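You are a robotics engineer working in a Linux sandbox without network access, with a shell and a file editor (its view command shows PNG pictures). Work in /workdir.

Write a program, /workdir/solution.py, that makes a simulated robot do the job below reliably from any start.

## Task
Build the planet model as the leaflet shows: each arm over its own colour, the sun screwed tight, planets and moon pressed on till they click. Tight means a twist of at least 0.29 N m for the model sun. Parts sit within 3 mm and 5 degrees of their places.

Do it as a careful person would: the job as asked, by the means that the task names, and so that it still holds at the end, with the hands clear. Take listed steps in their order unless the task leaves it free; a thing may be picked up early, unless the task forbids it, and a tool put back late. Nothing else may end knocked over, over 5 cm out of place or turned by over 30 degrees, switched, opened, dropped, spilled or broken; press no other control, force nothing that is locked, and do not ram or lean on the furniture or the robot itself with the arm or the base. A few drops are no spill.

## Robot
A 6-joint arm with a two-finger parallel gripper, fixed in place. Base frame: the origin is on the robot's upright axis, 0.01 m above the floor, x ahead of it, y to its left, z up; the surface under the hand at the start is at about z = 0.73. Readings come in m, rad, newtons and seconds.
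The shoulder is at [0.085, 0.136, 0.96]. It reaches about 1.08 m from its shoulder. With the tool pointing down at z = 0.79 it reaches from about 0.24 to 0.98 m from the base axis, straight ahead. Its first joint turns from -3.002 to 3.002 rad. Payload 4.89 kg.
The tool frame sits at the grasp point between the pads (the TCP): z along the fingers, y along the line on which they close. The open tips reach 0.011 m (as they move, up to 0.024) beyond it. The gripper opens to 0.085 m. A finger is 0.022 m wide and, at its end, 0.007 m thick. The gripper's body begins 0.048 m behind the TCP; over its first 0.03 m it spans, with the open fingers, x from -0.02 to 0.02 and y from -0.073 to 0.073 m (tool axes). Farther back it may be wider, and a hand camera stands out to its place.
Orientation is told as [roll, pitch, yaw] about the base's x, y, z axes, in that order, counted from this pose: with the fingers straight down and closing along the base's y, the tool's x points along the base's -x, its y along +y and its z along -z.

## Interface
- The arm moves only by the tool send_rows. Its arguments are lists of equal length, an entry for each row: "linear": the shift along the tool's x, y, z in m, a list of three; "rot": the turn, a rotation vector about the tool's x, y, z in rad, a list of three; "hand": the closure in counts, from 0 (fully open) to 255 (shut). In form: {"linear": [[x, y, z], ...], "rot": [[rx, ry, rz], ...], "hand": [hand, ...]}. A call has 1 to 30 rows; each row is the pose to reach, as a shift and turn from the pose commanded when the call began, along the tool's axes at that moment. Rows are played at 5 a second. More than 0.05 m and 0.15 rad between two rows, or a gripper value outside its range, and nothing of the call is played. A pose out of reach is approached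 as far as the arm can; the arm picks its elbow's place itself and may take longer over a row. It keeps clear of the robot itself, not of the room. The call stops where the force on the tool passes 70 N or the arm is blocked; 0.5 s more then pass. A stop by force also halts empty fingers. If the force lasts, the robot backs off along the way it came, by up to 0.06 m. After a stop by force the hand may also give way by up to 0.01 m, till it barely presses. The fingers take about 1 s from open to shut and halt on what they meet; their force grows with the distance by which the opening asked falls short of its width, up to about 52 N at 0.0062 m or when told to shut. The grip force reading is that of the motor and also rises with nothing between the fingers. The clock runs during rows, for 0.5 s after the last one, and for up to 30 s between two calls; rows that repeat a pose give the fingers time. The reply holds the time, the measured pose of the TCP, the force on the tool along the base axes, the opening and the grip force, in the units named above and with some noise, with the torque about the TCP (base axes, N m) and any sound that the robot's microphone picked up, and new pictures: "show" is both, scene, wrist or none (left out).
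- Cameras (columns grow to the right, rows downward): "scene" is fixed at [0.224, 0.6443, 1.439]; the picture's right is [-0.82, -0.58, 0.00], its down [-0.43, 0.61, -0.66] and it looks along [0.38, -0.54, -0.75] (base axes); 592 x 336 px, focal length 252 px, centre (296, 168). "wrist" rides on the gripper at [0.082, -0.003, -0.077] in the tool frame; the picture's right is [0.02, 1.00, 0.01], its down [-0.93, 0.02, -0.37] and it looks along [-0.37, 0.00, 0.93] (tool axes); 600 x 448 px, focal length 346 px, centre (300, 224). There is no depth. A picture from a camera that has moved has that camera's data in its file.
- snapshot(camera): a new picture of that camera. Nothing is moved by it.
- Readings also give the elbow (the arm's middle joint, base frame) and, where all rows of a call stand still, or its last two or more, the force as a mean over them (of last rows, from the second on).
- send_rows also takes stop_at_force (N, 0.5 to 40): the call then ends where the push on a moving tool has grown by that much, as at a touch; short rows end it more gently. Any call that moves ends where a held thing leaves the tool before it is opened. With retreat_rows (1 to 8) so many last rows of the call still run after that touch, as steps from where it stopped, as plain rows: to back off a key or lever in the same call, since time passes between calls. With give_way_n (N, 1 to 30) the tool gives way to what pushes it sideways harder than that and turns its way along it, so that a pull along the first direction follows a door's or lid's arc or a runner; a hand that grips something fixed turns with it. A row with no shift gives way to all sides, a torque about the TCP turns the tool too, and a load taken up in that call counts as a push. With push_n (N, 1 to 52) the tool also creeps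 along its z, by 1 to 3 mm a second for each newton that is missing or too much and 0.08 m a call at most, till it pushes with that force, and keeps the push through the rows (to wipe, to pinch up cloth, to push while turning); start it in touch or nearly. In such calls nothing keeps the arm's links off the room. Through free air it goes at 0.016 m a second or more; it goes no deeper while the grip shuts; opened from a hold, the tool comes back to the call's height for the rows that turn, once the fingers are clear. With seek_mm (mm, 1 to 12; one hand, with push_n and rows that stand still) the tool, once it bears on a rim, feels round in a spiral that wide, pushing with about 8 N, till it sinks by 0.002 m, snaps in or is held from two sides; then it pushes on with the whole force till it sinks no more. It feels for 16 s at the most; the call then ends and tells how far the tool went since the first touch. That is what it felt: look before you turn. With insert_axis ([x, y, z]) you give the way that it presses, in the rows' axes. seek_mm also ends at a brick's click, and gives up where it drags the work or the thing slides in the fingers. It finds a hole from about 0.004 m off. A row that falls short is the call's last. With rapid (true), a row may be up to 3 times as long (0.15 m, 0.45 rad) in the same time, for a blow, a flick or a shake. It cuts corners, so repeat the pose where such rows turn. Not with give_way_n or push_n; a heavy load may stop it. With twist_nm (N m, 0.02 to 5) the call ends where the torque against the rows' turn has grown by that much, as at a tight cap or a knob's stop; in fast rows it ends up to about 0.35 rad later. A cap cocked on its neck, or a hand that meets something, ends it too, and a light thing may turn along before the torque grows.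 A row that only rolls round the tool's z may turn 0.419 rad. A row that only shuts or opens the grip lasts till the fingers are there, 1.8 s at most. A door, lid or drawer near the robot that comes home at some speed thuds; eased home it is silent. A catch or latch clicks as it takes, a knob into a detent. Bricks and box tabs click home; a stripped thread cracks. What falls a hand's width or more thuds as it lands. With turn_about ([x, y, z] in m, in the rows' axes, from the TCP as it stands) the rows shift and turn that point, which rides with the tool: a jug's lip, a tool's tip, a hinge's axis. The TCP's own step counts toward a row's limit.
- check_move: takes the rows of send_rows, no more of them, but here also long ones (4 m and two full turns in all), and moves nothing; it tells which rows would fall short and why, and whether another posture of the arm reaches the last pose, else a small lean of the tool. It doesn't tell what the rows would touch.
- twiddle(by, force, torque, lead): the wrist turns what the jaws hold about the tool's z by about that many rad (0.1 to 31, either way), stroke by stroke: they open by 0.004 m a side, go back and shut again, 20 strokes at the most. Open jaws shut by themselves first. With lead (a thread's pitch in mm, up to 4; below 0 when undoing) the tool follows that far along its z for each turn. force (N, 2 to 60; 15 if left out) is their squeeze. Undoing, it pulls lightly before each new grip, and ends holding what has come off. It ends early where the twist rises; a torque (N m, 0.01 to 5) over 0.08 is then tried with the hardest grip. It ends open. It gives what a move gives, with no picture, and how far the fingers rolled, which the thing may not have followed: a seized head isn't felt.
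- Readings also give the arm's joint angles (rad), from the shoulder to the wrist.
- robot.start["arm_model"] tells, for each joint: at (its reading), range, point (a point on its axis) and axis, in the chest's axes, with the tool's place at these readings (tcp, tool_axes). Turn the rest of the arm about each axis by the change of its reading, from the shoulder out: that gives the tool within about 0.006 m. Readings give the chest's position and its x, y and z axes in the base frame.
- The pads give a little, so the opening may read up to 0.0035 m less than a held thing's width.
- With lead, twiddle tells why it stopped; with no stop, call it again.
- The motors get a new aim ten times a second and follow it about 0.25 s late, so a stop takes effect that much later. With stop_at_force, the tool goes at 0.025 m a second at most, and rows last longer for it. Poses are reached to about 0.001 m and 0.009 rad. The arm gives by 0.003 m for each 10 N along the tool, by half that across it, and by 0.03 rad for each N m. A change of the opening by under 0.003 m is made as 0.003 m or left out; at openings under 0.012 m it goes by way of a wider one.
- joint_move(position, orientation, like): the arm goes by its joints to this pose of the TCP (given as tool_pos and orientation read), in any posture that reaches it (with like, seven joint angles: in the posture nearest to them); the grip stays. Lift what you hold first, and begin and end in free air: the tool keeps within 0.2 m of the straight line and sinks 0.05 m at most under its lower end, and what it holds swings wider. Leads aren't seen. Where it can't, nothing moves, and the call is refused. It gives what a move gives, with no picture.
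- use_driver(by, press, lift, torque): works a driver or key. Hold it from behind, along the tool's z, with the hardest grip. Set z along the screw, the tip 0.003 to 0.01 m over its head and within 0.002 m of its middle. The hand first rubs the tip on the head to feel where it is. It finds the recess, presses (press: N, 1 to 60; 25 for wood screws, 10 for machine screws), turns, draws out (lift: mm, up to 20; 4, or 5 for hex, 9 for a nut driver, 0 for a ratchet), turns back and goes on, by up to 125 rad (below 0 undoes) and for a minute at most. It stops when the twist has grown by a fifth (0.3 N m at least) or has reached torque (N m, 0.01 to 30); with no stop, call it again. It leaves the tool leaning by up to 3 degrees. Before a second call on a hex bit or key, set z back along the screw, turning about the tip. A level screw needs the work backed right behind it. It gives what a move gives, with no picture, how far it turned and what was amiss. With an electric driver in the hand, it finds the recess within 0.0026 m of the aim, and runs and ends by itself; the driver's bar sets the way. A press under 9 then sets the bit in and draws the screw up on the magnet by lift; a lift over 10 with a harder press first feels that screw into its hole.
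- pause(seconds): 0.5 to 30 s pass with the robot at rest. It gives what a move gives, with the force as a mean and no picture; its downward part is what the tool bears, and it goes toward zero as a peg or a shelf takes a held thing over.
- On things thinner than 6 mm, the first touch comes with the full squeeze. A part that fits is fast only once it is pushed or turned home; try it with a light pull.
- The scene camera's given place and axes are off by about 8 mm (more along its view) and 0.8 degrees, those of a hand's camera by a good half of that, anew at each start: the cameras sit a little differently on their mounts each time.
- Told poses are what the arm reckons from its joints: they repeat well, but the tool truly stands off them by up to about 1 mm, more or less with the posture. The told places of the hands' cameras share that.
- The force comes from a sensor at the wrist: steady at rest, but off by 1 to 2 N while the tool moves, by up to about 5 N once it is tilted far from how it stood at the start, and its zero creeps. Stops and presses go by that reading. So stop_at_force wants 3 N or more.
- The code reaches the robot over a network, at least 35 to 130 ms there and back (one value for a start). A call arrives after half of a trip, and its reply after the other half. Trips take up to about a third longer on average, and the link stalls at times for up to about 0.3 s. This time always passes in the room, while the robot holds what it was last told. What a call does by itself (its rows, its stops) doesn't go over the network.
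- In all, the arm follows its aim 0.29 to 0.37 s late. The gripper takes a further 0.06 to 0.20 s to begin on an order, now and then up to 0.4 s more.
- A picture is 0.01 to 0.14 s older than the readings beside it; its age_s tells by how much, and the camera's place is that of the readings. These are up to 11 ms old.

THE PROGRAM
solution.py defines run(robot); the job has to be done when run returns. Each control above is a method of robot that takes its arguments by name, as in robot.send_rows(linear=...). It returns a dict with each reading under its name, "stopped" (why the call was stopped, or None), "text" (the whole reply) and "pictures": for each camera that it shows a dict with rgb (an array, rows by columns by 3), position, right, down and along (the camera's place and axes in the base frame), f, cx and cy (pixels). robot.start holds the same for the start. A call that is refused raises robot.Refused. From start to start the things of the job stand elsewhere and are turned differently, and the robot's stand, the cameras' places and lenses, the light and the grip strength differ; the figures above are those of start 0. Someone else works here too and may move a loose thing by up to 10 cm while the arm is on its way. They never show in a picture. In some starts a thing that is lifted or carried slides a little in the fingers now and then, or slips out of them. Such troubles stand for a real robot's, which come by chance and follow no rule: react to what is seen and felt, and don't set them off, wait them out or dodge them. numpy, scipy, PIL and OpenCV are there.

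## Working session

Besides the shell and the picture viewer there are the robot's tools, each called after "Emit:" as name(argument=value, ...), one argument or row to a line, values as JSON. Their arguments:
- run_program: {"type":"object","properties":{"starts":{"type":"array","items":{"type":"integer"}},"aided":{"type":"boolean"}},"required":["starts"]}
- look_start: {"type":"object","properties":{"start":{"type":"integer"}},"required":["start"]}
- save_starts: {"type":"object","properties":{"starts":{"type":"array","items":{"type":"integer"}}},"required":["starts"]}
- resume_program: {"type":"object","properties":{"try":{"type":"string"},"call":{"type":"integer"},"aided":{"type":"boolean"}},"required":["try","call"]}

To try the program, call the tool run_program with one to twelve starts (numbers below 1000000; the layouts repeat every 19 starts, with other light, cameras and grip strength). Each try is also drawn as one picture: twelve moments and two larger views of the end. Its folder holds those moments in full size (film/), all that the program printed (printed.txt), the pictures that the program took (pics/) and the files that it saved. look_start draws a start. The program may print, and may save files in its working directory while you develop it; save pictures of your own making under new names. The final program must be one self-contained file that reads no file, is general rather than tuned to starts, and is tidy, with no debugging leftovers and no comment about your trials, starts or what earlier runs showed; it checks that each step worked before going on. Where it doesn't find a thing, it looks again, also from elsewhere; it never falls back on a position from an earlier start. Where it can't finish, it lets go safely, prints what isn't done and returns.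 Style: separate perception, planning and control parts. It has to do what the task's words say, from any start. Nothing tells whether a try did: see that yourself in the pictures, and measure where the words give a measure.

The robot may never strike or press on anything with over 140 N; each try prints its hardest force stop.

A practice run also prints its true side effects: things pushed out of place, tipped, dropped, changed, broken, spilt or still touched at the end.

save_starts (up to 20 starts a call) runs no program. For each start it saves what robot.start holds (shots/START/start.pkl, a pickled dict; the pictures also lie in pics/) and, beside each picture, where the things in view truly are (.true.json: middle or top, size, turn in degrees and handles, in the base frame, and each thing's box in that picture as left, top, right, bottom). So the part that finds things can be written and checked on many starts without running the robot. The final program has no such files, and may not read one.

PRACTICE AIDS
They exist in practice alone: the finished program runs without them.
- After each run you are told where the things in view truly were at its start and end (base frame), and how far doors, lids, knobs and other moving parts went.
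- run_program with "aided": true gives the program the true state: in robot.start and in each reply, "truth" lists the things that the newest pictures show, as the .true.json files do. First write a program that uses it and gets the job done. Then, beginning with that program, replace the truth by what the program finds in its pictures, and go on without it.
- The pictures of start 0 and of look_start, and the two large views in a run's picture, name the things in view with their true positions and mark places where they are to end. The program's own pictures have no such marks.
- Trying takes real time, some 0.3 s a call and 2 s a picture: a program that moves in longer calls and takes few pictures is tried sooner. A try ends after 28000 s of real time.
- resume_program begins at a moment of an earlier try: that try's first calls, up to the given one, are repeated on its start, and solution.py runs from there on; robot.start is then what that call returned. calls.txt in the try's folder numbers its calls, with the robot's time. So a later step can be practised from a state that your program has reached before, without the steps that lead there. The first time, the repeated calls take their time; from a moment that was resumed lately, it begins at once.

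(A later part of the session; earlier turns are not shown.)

```bash
cd /workdir && cat src/p1_head.py src/p2_kit.py
```

```text
"""Builds the planet model: arms and sleeve on the post, sun screwed tight, planets and moon pressed on."""
from collections import namedtuple
from copy import copy
from itertools import product

import cv2
import numpy as np
from scipy.optimize import linear_sum_assignment
from scipy.spatial.transform import Rotation

# ======================================================================================================================
# Geometry helpers
# ======================================================================================================================

MM = 0.001
UP = np.array([0.0, 0.0, 1.0])


def norm(v):
    return np.linalg.norm(v, axis=-1)


def unit(v):
    v = np.asarray(v, float)
    return v / np.maximum(norm(v), 1e-12)[..., None]


def wrap(angle):
    return (angle + np.pi) % (2 * np.pi) - np.pi


def heading(angle):
    return np.stack([np.cos(angle), np.sin(angle), np.zeros_like(angle, float)], -1)


def bearing(v):
    return np.arctan2(v[..., 1], v[..., 0])


def turn(vector):
    return cv2.Rodrigues(np.asarray(vector, float))[0]


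def turn_vector(matrix):
    return Rotation.from_matrix(matrix).as_rotvec()


def swing(a, b):
    """The shortest turn vector that takes direction a to direction b."""
    axis = np.cross(a, b)
    return unit(axis) * np.arctan2(norm(axis), a @ b)


class Pose:
    """A frame: origin p, axes R and the scale of what is drawn in it."""

    def __init__(self, p, R=np.eye(3), scale=1.0):
        self.p, self.R, self.scale = np.array(p, float), R, scale

    def __call__(self, points):
        return self.p + self.scale * np.asarray(points) @ self.R.T

    def __matmul__(self, other):
        return Pose(self(other.p), self.R @ other.R, self.scale * other.scale)

    def local(self, points):
        return (points - self.p) @ self.R / self.scale

    def inverse(self):
        return Pose(self.local(np.zeros(3)), self.R.T, 1 / self.scale)

    def shifted(self, by):
        return Pose(self.p + by, self.R, self.scale)

    def turned(self, by, about=None):
        about = self.p if about is None else about
        return Pose(about + turn(by) @ (self.p - about), turn(by) @ self.R, self.scale)

    def nudged(self, x):
        """Changed by seven numbers: shift, turn and growth."""
        return Pose(self.p + x[:3], turn(x[3:6]) @ self.R, self.scale * (1 + x[6]))

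    @property
    def yaw(self):
        return bearing(self.R[:, 0])

    @property
    def tilt(self):
        return np.arccos(np.clip(self.R[2, 2], -1, 1))


def line(a, b, count):
    """Points and tangents along a straight edge, its ends left out."""
    a, b = np.array(a, float), np.array(b, float)
    return np.hstack([a + np.outer(np.linspace(0.12, 0.88, count), b - a), np.tile(unit(b - a), (count, 1))])


def circle(centre, radius, count):
    """Points and tangents round a level circle."""
    angles = np.arange(count) * 2 * np.pi / count
    return np.hstack([np.asarray(centre) + radius * heading(angles), heading(angles + np.pi / 2)])


def polygon(corners, count):
    return np.vstack([line(a, b, count) for a, b in zip(corners, np.roll(corners, -1, 0))])


def level_grid(centre, half, cell, yaw=0.0):
    """A level grid of points; its columns run along the heading yaw."""
    u, v = np.meshgrid(*[np.arange(-int(h / cell), int(h / cell) + 1) * cell for h in np.broadcast_to(half, 2)])
    return centre + u[..., None] * heading(yaw) + v[..., None] * heading(yaw + np.pi / 2)


# ======================================================================================================================
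# The kit: nominal shapes, scaled to what the camera measures, and colours as shares of the board's white
# ======================================================================================================================

BOARD_HALF, BOARD_THICKNESS = np.array([427.8, 169.8]) * MM, 9.0 * MM
BOARD_CORNERS = np.array([[1, 1, 0], [-1, 1, 0], [-1, -1, 0], [1, -1, 0]]) * [*BOARD_HALF, 0]
PEGS, PEG_RADIUS = np.array(list(product((219, 292, 365), (-10, 58, 126), [7.4]))) * MM, 6.7 * MM
LEAFLET_CORNERS = np.array([[-210, 0, 0], [210, 0, 0], [210, 187, 263], [-210, 187, 263]]) * MM
STAND_RADIUS, STAND_TOP = 89.5 * MM, 19.6 * MM
COLLAR_TOP, POST_TOP = 25.4 * MM, 149.8 * MM
KITE = np.array([[19.9, 0, 19.6], [66.6, -19.45, 19.6], [84.3, 0, 19.6], [66.6, 19.45, 19.6]]) * MM
SECTORS = [turn(UP * k * np.pi / 4) for k in range(8)]
KITE_EDGES = np.vstack([polygon(KITE @ sector.T, 6) for sector in SECTORS])
HUB_HEIGHT, HOLE_HALF = 11.65 * MM, 5.85 * MM
BAR_HALF, BAR_HEIGHT = 4.8 * MM, 3.8 * MM
RISER_RADIUS, RISER_TOP, PIN_RADIUS, PIN_TOP = 3.7 * MM, 21.4 * MM, 1.8 * MM, 28.2 * MM


def cylinder_outline(foot, radius, height, eye, count):
    """The top rim and the near part of the bottom rim of an upright cylinder."""
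    bottom = circle(foot, radius, count)
    near = (unit(bottom[:, :3] - foot) * unit(eye - bottom[:, :3])).sum(1) * height > 2 * MM
    return np.vstack([circle(foot + UP * height, radius, count), bottom[near]])


def flanks(foot, radius, height, eye, count):
    """The two sides of an upright cylinder."""
    side = unit(np.cross(UP, eye - foot)) * radius
    return np.vstack([line(foot + s, foot + s + UP * height, count) for s in (side, -side)])


def bar_outline(a, b, eye):
    """The two sides of a flat bar: the lower edge where that side is seen, else the upper one."""
    side = unit(np.cross(UP, b - a)) * BAR_HALF
    offsets = [s + UP * BAR_HEIGHT * (s @ (eye - a - s) < 0) for s in (side, -side)]
    return np.vstack([line(a + s, b + s, int(3 + norm(b - a) / 0.012)) for s in offsets])


def pin_outline(foot, eye):
    return np.vstack([flanks(foot + UP * BAR_HEIGHT, RISER_RADIUS, RISER_TOP - BAR_HEIGHT, eye, 5),
                      circle(foot + UP * RISER_TOP, RISER_RADIUS, 8),
                      flanks(foot + UP * RISER_TOP, PIN_RADIUS, PIN_TOP - RISER_TOP, eye, 2)])


def beads(points, radius):
    """Spheres, as rows of x, y, z and radius: the form in which the planner sees things."""
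    points = np.reshape(points, (-1, 3))
    return np.column_stack([points, np.full(len(points), radius)])


class Sleeve:
    """A hub with a square hole. Its frame lies in the middle of its underside."""

    def __init__(self, name, colour, radius, height, hole_turn=0.0):
        self.name, self.colour, self.radius, self.height = name, np.array(colour), radius, height
        self.hole = polygon(heading(hole_turn + np.pi / 4 * np.arange(1, 8, 2)) * HOLE_HALF * 2 ** 0.5 + UP * height, 3)
        self.foot, self.face = 0.0, height
        self.body = np.vstack([beads(circle(UP * z, radius - 5 * MM, 10)[:, :3], 5 * MM)
                               for z in (5 * MM, height - 5 * MM)])

    def outline(self, eye):
        return np.vstack([cylinder_outline(np.zeros(3), self.radius, self.height, eye, 28), self.hole])

    def patch(self, eye):
        """Points that show the part's own colour."""
        return circle(UP * self.height, 0.78 * self.radius, 20)[:, :3]


class Arm(Sleeve):
    """A hub with a bar along x that carries one or two pins."""

    def __init__(self, name, colour, hole_turn, *pins):
        super().__init__(name, colour, 14.4 * MM, HUB_HEIGHT, np.radians(hole_turn))
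        self.pins = np.array([[x, y, 0] for x, y in pins]) * MM
        self.bars = list(zip([heading(0.0) * self.radius, *self.pins], self.pins))
        along = [np.linspace(a, b, int(norm(b - a) / 0.006)) + UP * BAR_HEIGHT / 2 for a, b in self.bars]
        upright = [np.linspace(pin + UP * 0.006, pin + UP * (PIN_TOP - RISER_RADIUS), 4) for pin in self.pins]
        sides = [bar + s * unit(np.cross(UP, bar[-1] - bar[0])) for bar in along for s in (-3 * MM, 3 * MM)]
        self.body = np.vstack([self.body, beads(np.vstack(sides), BAR_HEIGHT / 2), beads(upright, RISER_RADIUS)])

    def limb_outline(self, eye):
        return np.vstack([bar_outline(a, b, eye) for a, b in self.bars] + [pin_outline(pin, eye) for pin in self.pins])

    def outline(self, eye):
        return np.vstack([super().outline(eye), self.limb_outline(eye)])


class Ball:
    """A ball that stands on a neck round its hole. Its frame lies in its middle; the neck ends at z = -foot."""

    def __init__(self, name, colour, radius, foot, neck_radius=4.2):
        self.name, self.colour, self.radius = name, np.array(colour), radius * MM
        self.foot, self.face, self.neck_radius = foot * MM, 0.0, neck_radius * MM
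        self.body = beads(np.zeros(3), self.radius)

    def outline(self, eye):
        rim = circle(np.zeros(3), self.radius / np.sqrt(1 - self.radius ** 2 / (eye @ eye)), 36)
        return (rim.reshape(-1, 3) @ turn(swing(UP, unit(eye))).T).reshape(-1, 6)

    def patch(self, eye):
        rim = self.outline(eye)[::3, :3]
        return np.vstack([rim * share for share in (0.35, 0.55, 0.72)])


class RingedBall(Ball):
    """Saturn, which is seen and held by its ring. Its frame lies in the middle of the ring."""

    def __init__(self, name, colour, radius, foot, ball_radius):
        super().__init__(name, colour, radius, foot)
        self.body = np.vstack([beads(UP * (ball_radius + 2 - foot) * MM, ball_radius * MM),
                               beads(circle(np.zeros(3), self.radius - 2 * MM, 24)[:, :3], 2 * MM)])

    def outline(self, eye):
        rim = circle(np.zeros(3), self.radius, 48)
        rim[:, 2] = -1.3 * MM * np.sign(eye[2] * (rim[:, :2] @ eye[:2] - self.radius ** 2))
        return rim

    def patch(self, eye):
        return circle(np.zeros(3), 0.82 * self.radius, 24)[:, :3]


# The leaflet's order: the arms from the bottom up, the sleeve, the sun, the large planets, then the small ones.
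ARMS = [Arm("blue arm", (0.24, 0.47, 0.92), 45, (184.9, 0)),
        Arm("teal arm", (0.28, 0.82, 0.83), 45, (165.4, 0)),
        Arm("brown arm", (0.58, 0.39, 0.26), 0, (143.9, 0)),
        Arm("orange arm", (1.00, 0.58, 0.23), 0, (120.6, 0)),
        Arm("red arm", (0.87, 0.23, 0.21), 0, (99.2, 0)),
        Arm("green arm", (0.31, 0.74, 0.33), 0, (81.7, 0), (81.7, -33.4)),
        Arm("yellow arm", (0.99, 0.89, 0.28), 45, (64.3, 0)),
        Arm("grey arm", (0.61, 0.61, 0.63), 45, (48.9, 0))]
SLEEVE = Sleeve("sleeve", (0.59, 0.43, 0.12), 11.5 * MM, 17.5 * MM)
SUN = Ball("sun", (1.01, 0.85, 0.24), 23.2, 21.7, neck_radius=8.0)
# Each planet with the number of its arm and of its pin on that arm.
PLANETS = {Ball("Jupiter", (0.92, 0.64, 0.39), 18.1, 19.7): (3, 0),
           RingedBall("Saturn", (1.04, 0.97, 0.78), 25.2, 21.0, 15.0): (2, 0),
           Ball("Uranus", (0.50, 0.84, 0.85), 12.95, 14.1): (1, 0),
           Ball("Neptune", (0.26, 0.41, 0.80), 12.2, 14.0): (0, 0),
           Ball("moon", (0.89, 0.89, 0.88), 7.8, 8.5): (5, 1),
           Ball("Mercury", (0.58, 0.57, 0.56), 8.6, 9.5): (7, 0),
           Ball("Venus", (0.95, 0.89, 0.50), 10.6, 11.5): (6, 0),
           Ball("Earth", (0.24, 0.49, 0.53), 10.7, 12.5): (5, 0),
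           Ball("Mars", (0.80, 0.30, 0.22), 8.95, 10.1): (4, 0)}
PARTS = [*ARMS, SLEEVE, SUN, *PLANETS]
STAND_BODY = np.vstack([beads(circle(UP * STAND_TOP / 2, r * MM, r // 2)[:, :3], STAND_TOP / 2) for r in (20, 50, 80)]
                       + [beads(np.linspace(UP * COLLAR_TOP, UP * (POST_TOP - 6 * MM), 16), 6 * MM)])
```

```bash
cd /workdir && cat src/p3_view.py
```

```text
# ======================================================================================================================
# Perception
# ======================================================================================================================

def edge_field(image):
    """Per pixel, the direction of the colour edge as a doubled angle's cosine and sine; near zero where it is faint."""
    dx, dy = (np.nan_to_num(cv2.Sobel(image, -1, *order, scale=1 / 8)) for order in ((1, 0), (0, 1)))
    xx, yy, xy = ((a * b) @ np.ones(3, "f4") for a, b in ((dx, dx), (dy, dy), (dx, dy)))
    return np.dstack([xx - yy, 2 * xy]) / (xx + yy + 0.013 ** 2)[..., None]


def sample(image, pixels):
    """The image's values at these pixels; NaN outside it."""
    rows = pixels.reshape(len(pixels), -1, 2).astype("f4")
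    found = cv2.remap(image, rows, None, cv2.INTER_LINEAR, borderValue=(np.nan,) * 3)
    return found.reshape(pixels.shape[:-1] + image.shape[2:])


class View:
    """A picture and where it was taken from. The mount corrects the camera's told pose."""

    def __init__(self, picture, mount=Pose([0, 0, 0]), hidden=()):
        self.image = cv2.GaussianBlur(picture["rgb"].astype("f4") / 255, (0, 0), 0.6)
        self.f, self.middle = picture["f"], np.array([picture["cx"], picture["cy"]]) - 0.5
        u, _, vt = np.linalg.svd(np.array([picture["right"], picture["down"], picture["along"]]).T)
        self.told = Pose(picture["position"], u @ vt)
        self.camera = self.told @ mount
        for corners in hidden:
            cv2.fillConvexPoly(self.image, cv2.convexHull(self.project(corners).round().astype("i4")), (np.nan,) * 3)
        self.field = edge_field(self.image)
        self.white = np.ones(3, "f4")

    def project(self, points):
        d = self.camera.local(points)
        return self.middle + self.f * d[..., :2] / np.maximum(d[..., 2:], 0.01)

    def colours(self, points):
        """The colours seen at these points; NaN where they are out of the picture or behind the fingers."""
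        return sample(self.image, self.project(points))

    def trace(self, outline, pose):
        """An outline's pixels and normals."""
        pixels = self.project(pose(outline[..., :3]))
        ahead = self.project(pose(outline[..., :3] + 1e-4 * outline[..., 3:]))
        return pixels, unit(ahead - pixels)[..., ::-1] * [1, -1]

    def support(self, outline, pose):
        """For each point of an outline: 1 where an edge runs along it, -1 where one runs across."""
        pixels, normals = self.trace(outline, pose)
        return np.nan_to_num(sample(self.field, pixels) * heading(2 * bearing(normals))[..., :2]).sum(-1)

    def edges(self, outline, pose, reach):
        """For each point of an outline, the strongest edge within reach pixels: its pixel, normal and strength."""
        pixels, normals = self.trace(outline, pose)
        steps = np.arange(-reach - 1, reach + 1.01, 0.5)
        profile = sample(self.image, pixels[:, None] + steps[:, None] * normals[:, None])
        slope = norm(profile[:, 2:] - profile[:, :-2])
        peaks = np.where((slope[:, 1:-1] >= slope[:, 2:]) & (slope[:, 1:-1] > slope[:, :-2]), slope[:, 1:-1], 0)
        best = peaks.argmax(1)
        a, b, c = (np.nan_to_num(slope[np.arange(len(best)), best + k]) for k in range(3))
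        offset = steps[best + 2] + 0.25 * np.clip((a - c) / np.minimum(a - 2 * b + c, -1e-6), -1, 1)
        return pixels + offset[:, None] * normals, normals, peaks.max(1)


def slack(xy=0.0, z=0.0, tilt=0.0, yaw=0.0, size=0.0):
    """How far a fit may be expected to change a pose, in the order of Pose.nudged."""
    return np.array([xy, xy, z, tilt, tilt, yaw, size])


def robust_step(misfit, x, spread, tolerance):
    """One Gauss-Newton step that ignores misfits well beyond the tolerance and keeps x within about its spread."""
    free = np.flatnonzero(spread)
    start = misfit(x)
    slopes = np.stack([(misfit(x + 1e-6 * e) - start) / 1e-6 for e in np.eye(len(x))[free]], 1)
    step = np.zeros(len(free))
    for width in tolerance * np.array([2, 1.5, 1, 1]):
        weighted = slopes.T / (1 + ((start + slopes @ step) / width) ** 2) ** 2
        step = -np.linalg.solve(weighted @ slopes + np.diag(spread[free] ** -2.0),
                                weighted @ start + x[free] / spread[free] ** 2)
    return x + step @ np.eye(len(x))[free]


def match_edges(view, outline, pose, reach):
    """Pairs an outline with the picture's edges; returns a function that gives their distances for any pose."""
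    pixels, normals, strength = view.edges(outline, pose, reach)
    clear = strength > 0.025
    points, pixels, normals = outline[clear, :3], pixels[clear], normals[clear]
    return lambda other: ((view.project(other(points)) - pixels) * normals).sum(1)


def fit(outline, pose, views, spread, reaches=(4, 2.5, 1.5)):
    """Moves the pose until outline(eye) lies on the pictures' edges. Returns it and the share of edges that agree."""
    x = np.zeros(7)
    for reach in reaches:
        now = pose.nudged(x)
        outlines = [outline(now.local(view.camera.p)) for view in views]
        matches = [match_edges(view, edges, now, reach) for view, edges in zip(views, outlines)]

        def misfit(y):
            trial = pose.nudged(y)
            return np.concatenate([match(trial) for match in matches])

        x = robust_step(misfit, x, spread, reach / 2)
    return pose.nudged(x), np.exp(-(misfit(x) / 0.8) ** 2).sum() / sum(map(len, outlines))


def spot_stand(view, centre, half, cell):
    """Searches a level area for the dark disc with its eight fields. Returns a score and a rough pose."""
    grid = level_grid(centre + UP * STAND_TOP, half, cell)
    light = view.colours(grid).max(-1)
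    n = int((STAND_RADIUS + 0.015) / cell)
    middle, best = 4 * n + 2, (0.0, None)
    for yaw in np.arange(9) * np.pi / 36:
        model = np.full((2 * middle, 2 * middle), 0.7, "f4")
        cv2.circle(model, (middle, middle), int(4 * STAND_RADIUS / cell), 0.15, -1)
        for sector in SECTORS:
            corners = (KITE @ (turn(UP * yaw) @ sector).T)[:, :2]
            cv2.fillConvexPoly(model, np.round(middle + 4 * corners / cell).astype("i4"), 0.6)
        model = cv2.resize(model, (2 * n + 1, 2 * n + 1), interpolation=cv2.INTER_AREA)
        match = cv2.matchTemplate(np.nan_to_num(light, nan=0.4), model, cv2.TM_CCOEFF_NORMED)
        _, score, _, (column, row) = cv2.minMaxLoc(match * np.isfinite(light[n:-n, n:-n]))
        if score > best[0]:
            best = score, Pose(grid[row + n, column + n] - UP * STAND_TOP, turn(UP * yaw))
    return best


def sight_stand(view, guess):
    """The stand's pose as this one view shows it near the guess, or None."""
    score, rough = spot_stand(view, guess.p, 0.25, 0.002)
    if score < 0.3:
        return None
    rough = Pose(rough.p, guess.R @ turn(UP * wrap(8 * (rough.yaw - guess.yaw)) / 8), guess.scale)
    pose, agreement = fit(lambda eye: KITE_EDGES, rough, [view], slack(0.01, 0, 0.03, 0.1, 0.05), (5, 4, 2.5, 1.5))
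    return pose if agreement > 0.55 else None


def calibrate(views, sightings):
    """Fits the stand's pose and the wrist camera's mount together, from several sightings of the coloured fields."""
    spread = np.concatenate([slack(0.05, 0.05, 0, 0.2, 0.1), slack(0.015, 0.02, 0.03, 0.03)])
    matches = [match_edges(view, KITE_EDGES, pose, 1.5) for view, pose in zip(views, sightings)]

    def misfit(y):
        for view in views:
            view.camera = view.told @ Pose(y[7:10], turn(y[10:13]))
        return np.concatenate([match(sightings[-1].nudged(y[:7])) for match in matches])

    x = np.zeros(14)
    for tolerance in (30, 10, 3, 1, 0.7):
        x = robust_step(misfit, x, spread, tolerance)
    return sightings[-1].nudged(x[:7]), Pose(x[7:10], turn(x[10:13])), np.mean(abs(misfit(x)) < 0.8)


def find_board(views, stand):
    """The pose of the white board's top, from views that show the stand on it."""
    cell = 0.005
    grid = level_grid(stand.p, 0.7, cell)
    votes = np.zeros(grid.shape[:2], "f4")
    for view in views:
        around = view.colours(stand(circle([0, 0, 0], STAND_RADIUS + 0.035, 90)[:, :3]))
        if np.isfinite(around).mean() > 0.5:
            ratio = np.log((view.colours(grid) + 0.01) / (np.nanmedian(around, 0) + 0.01))
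            tint = norm(ratio - ratio.mean(-1, keepdims=True))
            votes += np.nan_to_num(np.clip((0.11 - tint) / 0.05, -1, 1))
    votes, n, best = np.clip(votes, -1, 1), len(grid) // 2, (-np.inf, None)
    inner = tuple(int(2 * round(h * stand.scale / cell) + 1) for h in BOARD_HALF)
    for degrees in range(180):
        turned = cv2.warpAffine(votes, cv2.getRotationMatrix2D((n, n), degrees, 1), votes.shape)
        score = (2 * cv2.boxFilter(turned, -1, inner, normalize=False)
                 - cv2.boxFilter(turned, -1, (inner[0] + 12, inner[1] + 12), normalize=False))
        _, top, _, (column, row) = cv2.minMaxLoc(score[n - 30:n + 31, n - 60:n + 61])
        if top > best[0]:
            axes = turn(UP * np.radians(degrees))
            best = top, Pose(stand.p + axes @ [column - 60, row - 30, 0] * cell, axes, stand.scale)
    return best[1]
```

```bash
cd /workdir && cat src/p4_find.py src/p5_plan.py
```

```text
SEEN = 0.25


def board_white(view, board):
    """The colour of the lit board in this view, or None if too little of it shows."""
    colours = view.colours(board(level_grid(np.zeros(3), BOARD_HALF - 0.01, 0.01))).reshape(-1, 3)
    colours = colours[np.isfinite(colours[:, 0])]
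    if len(colours) < 40:
        return None
    return np.median(colours[colours.min(1) >= np.percentile(colours.min(1), 60)], 0)


def colour_misfit(colours, expected):
    """How unlike the expected colour these white-balanced colours are; 1 is an ordinary deviation."""
    def parts(c):
        total = c.sum(-1) + 0.1
        return (c @ np.array([[1, 0.5], [-1, 0.5], [0, -1]])) / total[..., None], np.log(total)

    (tint, light), (own_tint, own_light) = parts(colours), parts(expected)
    return np.hypot(norm(tint - own_tint) / (0.03 + 0.2 * norm(own_tint)),
                    (light - own_light) / (0.3 + norm(own_tint)))


def colour_match(colours, expected):
    return np.nan_to_num(1 / (1 + (colour_misfit(colours, expected) / 2) ** 2))


def roundness(image, radius):
    """For each pixel, how well the edges round it form a circle of this radius."""
    offsets = level_grid(np.zeros(3), radius + 2, 1)
    ring = np.exp(-(norm(offsets) - radius) ** 2)
    kernels = heading(2 * bearing(offsets)) * (ring / ring.sum())[..., None]
    field = edge_field(image)
    return sum(cv2.filter2D(field[..., k], -1, kernels[..., k]) for k in range(2))


def likely_spots(part, view, board, centre, reach):
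    """The places within reach of the centre where this view shows something of the part's size and colour."""
    cell = part.radius * board.scale / 6
    grid = level_grid(np.array([*centre[:2], board.p[2] + (part.foot + part.face) * board.scale]), reach, cell)
    image = view.colours(grid) / view.white
    distance = norm(level_grid(np.zeros(3), 6, 1))
    patch = (distance < 4.5) if type(part) is Ball else (distance > 3.7) & (distance < 5.5)
    colours = cv2.filter2D(np.nan_to_num(image), -1, patch / patch.sum()).clip(0)
    score = (roundness(image, 6) * colour_match(colours, part.colour)).astype("f4")
    nearby = (abs(board.local(grid)[..., :2]) < BOARD_HALF + 0.2).all(-1)
    rows, columns = np.nonzero((score == cv2.dilate(score, np.ones((9, 9)))) & (score > 0.15) & nearby)
    return [(score[r, c], grid[r, c], view) for r, c in zip(rows, columns)]


def ground(board, points):
    """The height of the board or the table under these points."""
    beside = (abs(board.local(points)[..., :2]) > BOARD_HALF).any(-1)
    return board.p[2] - beside * BOARD_THICKNESS * board.scale


def first_poses(part, spot, view, board):
    """The ways in which the part could lie if the view shows it at this spot."""
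    ray = (spot - view.camera.p) / (spot - view.camera.p)[2]
    for lift in (0, -BOARD_THICKNESS, BOARD_THICKNESS):
        pose = Pose(spot + ray * lift - UP * part.face * board.scale, scale=board.scale)
        if not isinstance(part, Sleeve):
            yield pose
        elif lift <= 0:
            yield pose.turned(UP * best_turn(part, pose, view))
    if isinstance(part, RingedBall):
        middle = spot + ray * (ground(board, spot) + 0.9 * part.foot - spot[2])
        yield from (Pose(middle, turn(0.65 * sector[0]), board.scale) for sector in SECTORS)


def best_turn(part, pose, view):
    """The heading in which the view shows an arm's bar, or the sides of the sleeve's hole."""
    if isinstance(part, Arm):
        angles = np.radians(np.arange(360))
        across = np.array([-1.8, -0.5, 0.5, 1.8]) * BAR_HALF
        along = np.linspace(1.3 * part.radius, part.pins[0, 0], 14)
        points = (along[:, None, None] * heading(angles)[:, None, None]
                  + across[:, None] * heading(angles + np.pi / 2)[:, None, None] + UP * BAR_HEIGHT)
        own = np.nanmean(view.colours(pose(part.patch(None))), 0)
        alike = colour_match(view.colours(pose(points)) / view.white, own / view.white).mean(1)
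        return angles[np.argmax(alike @ [-1, 1, 1, -1])]
    angles = np.radians(np.arange(0, 90, 3))
    corners = heading(angles[:, None] + np.pi / 4 * np.arange(1, 8, 2)) * 1.15 * HOLE_HALF + UP * part.height
    return angles[np.argmin(np.nansum(view.colours(pose(corners)), (1, 2)))]


def views_of(part, pose, views, most=4):
    """The nearest views that show most of the part."""
    views = sorted(views, key=lambda view: norm(view.camera.p - pose.p))
    return [view for view in views if np.isfinite(
        view.colours(pose(part.outline(pose.local(view.camera.p))[:, :3]))).mean() > 0.75][:most]


def likeness(part, pose, view):
    """How well one view's edges and colour agree with the part at this pose, from 0 to 1."""
    eye = pose.local(view.camera.p)
    colours = view.colours(pose(part.patch(eye)))
    colour = np.nansum(colours, 0) / max(np.isfinite(colours[:, 0]).sum(), 1)
    return max(view.support(part.outline(eye), pose).mean(), 0) * colour_match(colour / view.white, part.colour)


def measure(part, pose, views, board):
    """Refines the pose of a part that lies about. Returns it with a score from 0 to 1."""
    views = views_of(part, pose, views)
    if not views:
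        return pose, 0.0
    turns = 0.0 if type(part) is Ball else 0.1
    for _ in range(1 if type(part) is Ball else 2):
        pose, agreement = fit(part.outline, pose, views, slack(0.004, 0.003, turns, turns))
    centres = pose(part.body[:, :3])
    hover = np.min(centres[:, 2] - part.body[:, 3] * pose.scale - ground(board, centres))
    rests = 1 / (1 + (max(-0.002 - hover, hover - 0.012, 0) / 0.004) ** 2)
    looks = np.mean([likeness(part, pose, view) for view in views])
    return pose, np.sqrt(agreement) * looks * rests * (0.8 if len(views) == 1 else 1)


def candidates(part, views, board, centre=None, reach=0.3):
    """Scored poses for the part, the best first, from around the centre or else from below each view."""
    spots = [spot for view in views
             for spot in likely_spots(part, view, board, view.camera.p if centre is None else centre, reach)]
    tried, found = [], []
    for strength, spot, view in sorted(spots, key=lambda s: -s[0]):
        if len(tried) == 8 or strength < 0.5 * max([score for _, score in found], default=0):
            break
        if sum(norm(spot - other) < part.radius for other in tried) < 2:
            tried.append(spot)
            found += [measure(part, pose, views, board) for pose in first_poses(part, spot, view, board)]
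    return sorted(found, key=lambda f: -f[1])


def body_at(part, pose):
    return np.column_stack([pose(part.body[:, :3]), part.body[:, 3] * pose.scale])


def gap_between(a, b):
    """The smallest distance between two sets of spheres."""
    return np.min(norm(a[:, None, :3] - b[:, :3]) - a[:, None, 3] - b[:, 3], initial=np.inf)


def locate(parts, views, board, taken, centre=None, reach=0.3):
    """Finds the parts, each in a place of its own and outside the spheres that are taken."""
    scored = [(score, part, pose) for part in parts for pose, score in candidates(part, views, board, centre, reach)]
    found = {}
    for score, part, pose in sorted(scored, key=lambda s: -s[0]):
        if score > SEEN and part not in found and gap_between(body_at(part, pose), taken) > -0.005:
            found[part] = pose
            taken = np.vstack([taken, body_at(part, pose)])
    return found


def bump_evidence(ball, pose, view, axes):
    """Round the ball's outline, in steps of 3 degrees: 1 where a neck sticks out of it, 0 where none does."""
    def ring(beyond, half_width):
        radius = ball.radius + beyond
        colours = np.log(view.colours(pose.p + pose.scale * circle(np.zeros(3), radius, 120)[:, :3] @ axes.T) + 0.03)
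        steps = round(half_width / radius / np.radians(3))
        return np.mean([np.roll(colours, k, 0) for k in range(-steps, steps + 1)], 0)

    own, neck, beside, beyond = ring(-2 * MM, 6 * MM), ring(MM, 3.2 * MM), ring(MM, MM), ring(3.8 * MM, 3.2 * MM)
    shift = round(6 * MM / (ball.radius + MM) / np.radians(3))
    steps = neck - np.array([np.roll(beside, shift, 0), np.roll(beside, -shift, 0), beyond])
    tint = own - beyond - (own - beyond).mean(1, keepdims=True)
    by_tint = (steps * tint).sum(-1).min(0) / 0.6
    by_light = np.maximum(steps.mean(-1).min(0), -steps.mean(-1).max(0)) / 0.2
    return np.nan_to_num((by_tint + 0.15 ** 2 * by_light.clip(0, 1.5)) / (norm(tint) ** 2 + 0.15 ** 2), nan=0.3)


def hole_evidence(ball, pose, view, ways):
    """For each way the neck could point: 1 where a dark hole shows at its end, 0 where none does."""
    u = unit(np.cross(ways, [0.01, 0.02, 1]))
    rim = heading(np.arange(8) * np.pi / 4)[:, :2] @ np.stack([u, np.cross(ways, u)], 1)
    hole, lip = (np.log(view.colours(pose.p + pose.scale * (ball.foot * ways[:, None] + r * rim)).sum(-1) + 0.1)
                 for r in (1.1 * MM, 3.6 * MM))
    return np.nan_to_num((np.sort(lip, 1)[:, :5].mean(1) - hole.mean(1)) / 0.5, nan=0.3)


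def neck_ways(ball):
    """The directions in which a resting ball's neck can point; the first is straight down."""
    rim = np.hypot(ball.neck_radius, ball.foot)
    fallen = np.arctan2(ball.neck_radius, ball.foot) + np.arccos(min(ball.radius / rim, 1))
    return np.vstack([-UP] + [circle(-UP * np.cos(tilt), np.sin(tilt), int(72 * np.sin(tilt)) + 1)[:, :3]
                              for tilt in np.arange(fallen, 3.1, np.radians(5))])


def neck_shows(ball, ways, towards):
    """How plainly, from 0 to 1, a neck would show as a bump and as a hole to a camera in the direction towards."""
    facing = np.clip(ways @ towards, -1, 1)
    bump = ball.foot * np.sqrt(1 - facing ** 2) + ball.neck_radius * abs(facing) - ball.radius
    return np.clip(bump / MM - 0.7, 0, 1), np.clip((facing - 0.25) / 0.35, 0, 1)


def orient_ball(ball, pose, views, board):
    """Turns a ball's pose to the way its neck points. Also returns by how much that beats the other way to rest."""
    ways = neck_ways(ball)
    scores = np.zeros(len(ways))
    for view in views:
        towards = unit(view.camera.p - pose.p)
        centred, _ = fit(ball.outline, pose, [view], slack(MM, MM), (2, 1.5))
        axes = turn(swing(UP, towards))
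        bumps = np.interp(bearing(ways @ axes), np.radians(np.arange(0, 360, 3)),
                          bump_evidence(ball, centred, view, axes), period=2 * np.pi)
        for shows, evidence in zip(neck_shows(ball, ways, towards), (bumps, hole_evidence(ball, centred, view, ways))):
            scores += shows * (1.5 * np.tanh(evidence.clip(0) / 1.5) - 0.25)
    above_halfway = (pose.p[2] - ground(board, pose.p)) / pose.scale - (ball.foot + ball.radius) / 2
    scores[0] = max(scores[0], 0) + 0.25 + np.clip(0.5 * above_halfway * (ball.foot - ball.radius) / MM ** 2, -0.5, 0.5)
    scores[ways[:, 2] == ways[1, 2]] += 0.1
    fallen = 1 + scores[1:].argmax()
    if scores[0] >= scores[fallen]:
        return Pose(pose.p, scale=pose.scale), scores[0] - scores[fallen]
    way = unit(ways[(scores > scores[fallen] - 0.08) & (ways @ ways[fallen] > 0.9)].sum(0))
    return Pose(pose.p, turn(swing(-UP, way)), pose.scale), scores[fallen] - scores[0]


def paper(view, points):
    """1 where the view shows something white or grey at these points, -1 where it shows something else."""
    ratio = np.log((view.colours(points) + 0.01) / (view.white + 0.01))
    tint = norm(ratio - ratio.mean(-1, keepdims=True))
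    return np.clip(np.minimum((0.11 - tint) / 0.05, (ratio.mean(-1) + 0.9) / 0.3), -1, 1)


def find_leaflet(views, board):
    """The pose of the leaflet that leans beyond the board, or None."""
    edge = polygon(LEAFLET_CORNERS, 9)
    edge = edge[edge[:, 2] < 0.2]
    inward = 0.008 * np.cross(unit(np.cross([1, 0, 0], LEAFLET_CORNERS[2] - LEAFLET_CORNERS[1])), edge[:, 3:])
    feet = board(level_grid(np.array([0, BOARD_HALF[1] + 0.1, -BOARD_THICKNESS]), (0.3, 0.11), 0.008)).reshape(-1, 1, 3)
    best = 0.25 * len(edge), None
    for yaw in np.radians(np.arange(-20, 21, 2.5)):
        axes = board.R @ turn(UP * yaw)
        steps = np.array([paper(view, feet + (edge[:, :3] + inward) @ axes.T)
                          - paper(view, feet + (edge[:, :3] - inward) @ axes.T) for view in views])
        scores = (np.nansum(steps, 0) / (np.isfinite(steps).sum(0) + 1)).sum(-1)
        if scores.max() > best[0]:
            best = scores.max(), Pose(feet[scores.argmax(), 0], axes, board.scale)
    return best[1]


def refine_board(board, views):
    """Fits the board to its edges and turns it so that its pegs lie where they are seen."""
    board, _ = fit(lambda eye: polygon(BOARD_CORNERS, 40), board, views, slack(0.02, 0, 0, 0.03), (16, 12, 8, 4, 2))
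    pegs = np.vstack([circle(peg, PEG_RADIUS, 12) for peg in PEGS])
    return max((board, board.turned(UP * np.pi)), key=lambda b: sum(view.support(pegs, b).sum() for view in views))


def read_sectors(views, stand):
    """For each arm, the number of the stand's field that has its colour."""
    patch = np.array([[32, 0], [50, 9], [50, -9], [65, 13], [65, -13]]) @ np.eye(2, 3) * MM + UP * STAND_TOP
    colours = np.array([view.colours(stand([patch @ sector.T for sector in SECTORS])) / view.white for view in views])
    votes = [colour_match(colours, arm.colour).sum((0, 2)) for arm in ARMS]
    return dict(zip(ARMS, linear_sum_assignment(votes, maximize=True)[1]))


def track_stand(stand, view):
    """The stand's pose, measured again from near where it was; None if it isn't there."""
    seen = np.isfinite(view.colours(stand(KITE_EDGES[:, :3]))).mean()
    pose, agreement = fit(lambda eye: KITE_EDGES, stand, [view], slack(0.003, 0, 0, 0.03), (5, 3, 2, 1.5))
    return pose if seen > 0.15 and agreement > 0.45 * seen else None


def measure_held(part, held, tool, view):
    """Where the part sits between the fingers, in the tool frame, given where it was; with a score from 0 to 1."""
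    view = copy(view)
    view.camera = tool.inverse() @ view.camera
    turns = 0.0 if type(part) is Ball else 1.0

    def refit(guess, spread, reaches):
        pose, agreement = fit(part.outline, guess, [view], spread, reaches)
        seen = np.isfinite(view.colours(pose(part.outline(pose.local(view.camera.p))[:, :3]))).mean()
        return pose, agreement / max(seen, 0.3)

    unmoved = refit(held, slack(1.5 * MM, 0.05 * MM, 0.003 * turns, 0.03 * turns), (5, 3, 2, 1.5))
    slid = max((refit(held.shifted([x, 0, 0]), slack(0.005, 0.005, 0.1 * turns, 0.1 * turns), (10, 7, 5, 3, 2, 1.5))
                for x in np.arange(-2, 3) * 0.004), key=lambda result: result[1])
    return slid if slid[1] > unmoved[1] + 0.15 else unmoved


def measure_limb(arm, pose, view, drop=0.0):
    """An arm's pose on the post, which may hang up to drop higher than its seat; with a score from 0 to 1."""
    tries = [pose.shifted(UP * z).turned(UP * yaw) for z in np.arange(0, drop + MM, 0.006) for yaw in (-0.025, 0, 0.025)]
    pose = max(tries, key=lambda p: view.support(arm.limb_outline(p.local(view.camera.p)), p).sum())
    pose, _ = fit(arm.limb_outline, pose, [view], slack(0.3 * MM, 0.1 * drop, 0.3 * drop, 0.03), (5, 3, 2, 1.5))
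    colours = view.colours(pose(np.linspace(*arm.bars[0], 20) + UP * BAR_HEIGHT)) / view.white
    return pose, np.sort(colour_match(colours, arm.colour))[-6:].mean()


def measure_pin(pose, pin, views):
    """The top of a pin's riser, given its arm's pose."""
    pose, _ = fit(lambda eye: pin_outline(pin, eye), pose, views, slack(0.7 * MM), (2.5, 1.5, 1.5))
    return pose(pin + UP * RISER_TOP)


# ======================================================================================================================
# Planning
# ======================================================================================================================

TOOL_DOWN = np.diag([-1.0, 1.0, -1.0])


def tool_axes(yaw, pitch=0.0):
    """The tool's axes with the camera looking along the heading yaw; a negative pitch points the fingers that way."""
    return turn(UP * yaw) @ turn([0, pitch, 0]) @ TOOL_DOWN


def tip_reach(opening):
    """How far the finger tips stand beyond the TCP."""
    return np.interp(opening / MM, [0, 18, 25, 35, 52, 68, 85], [23.2, 23.6, 23.3, 22.3, 19.7, 16.4, 10.2]) * MM


def hand_boxes(opening):
    """The hand as boxes (lowest and highest corner) in the tool frame; the first six are the fingers."""
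    w, t = opening / 2 / MM, tip_reach(opening) / MM
    finger = [[(-11, w, t - 18), (11, w + 8, t)], [(-14, w, t - 38), (14, w + 17, t - 18)],
              [(-20, w - 2, -78), (20, max(w + 31, 62), t - 38)]]
    mirrored = [[(a[0], -b[1], a[2]), (b[0], -a[1], b[2])] for a, b in finger]
    body = [[(-20, -40, -78), (20, 40, -48)], [(-45, -45, -300), (45, 45, -78)], [(-58, -17, -118), (-35, 17, -64)],
            [(62, -24, -110), (102, 24, -66)], [(35, -20, -130), (80, 20, -90)]]
    return np.array(finger + mirrored + body) * MM


def box_corners(boxes):
    picks = np.array(list(product((0, 1), repeat=3)))
    return boxes[:, picks, np.arange(3)]
```

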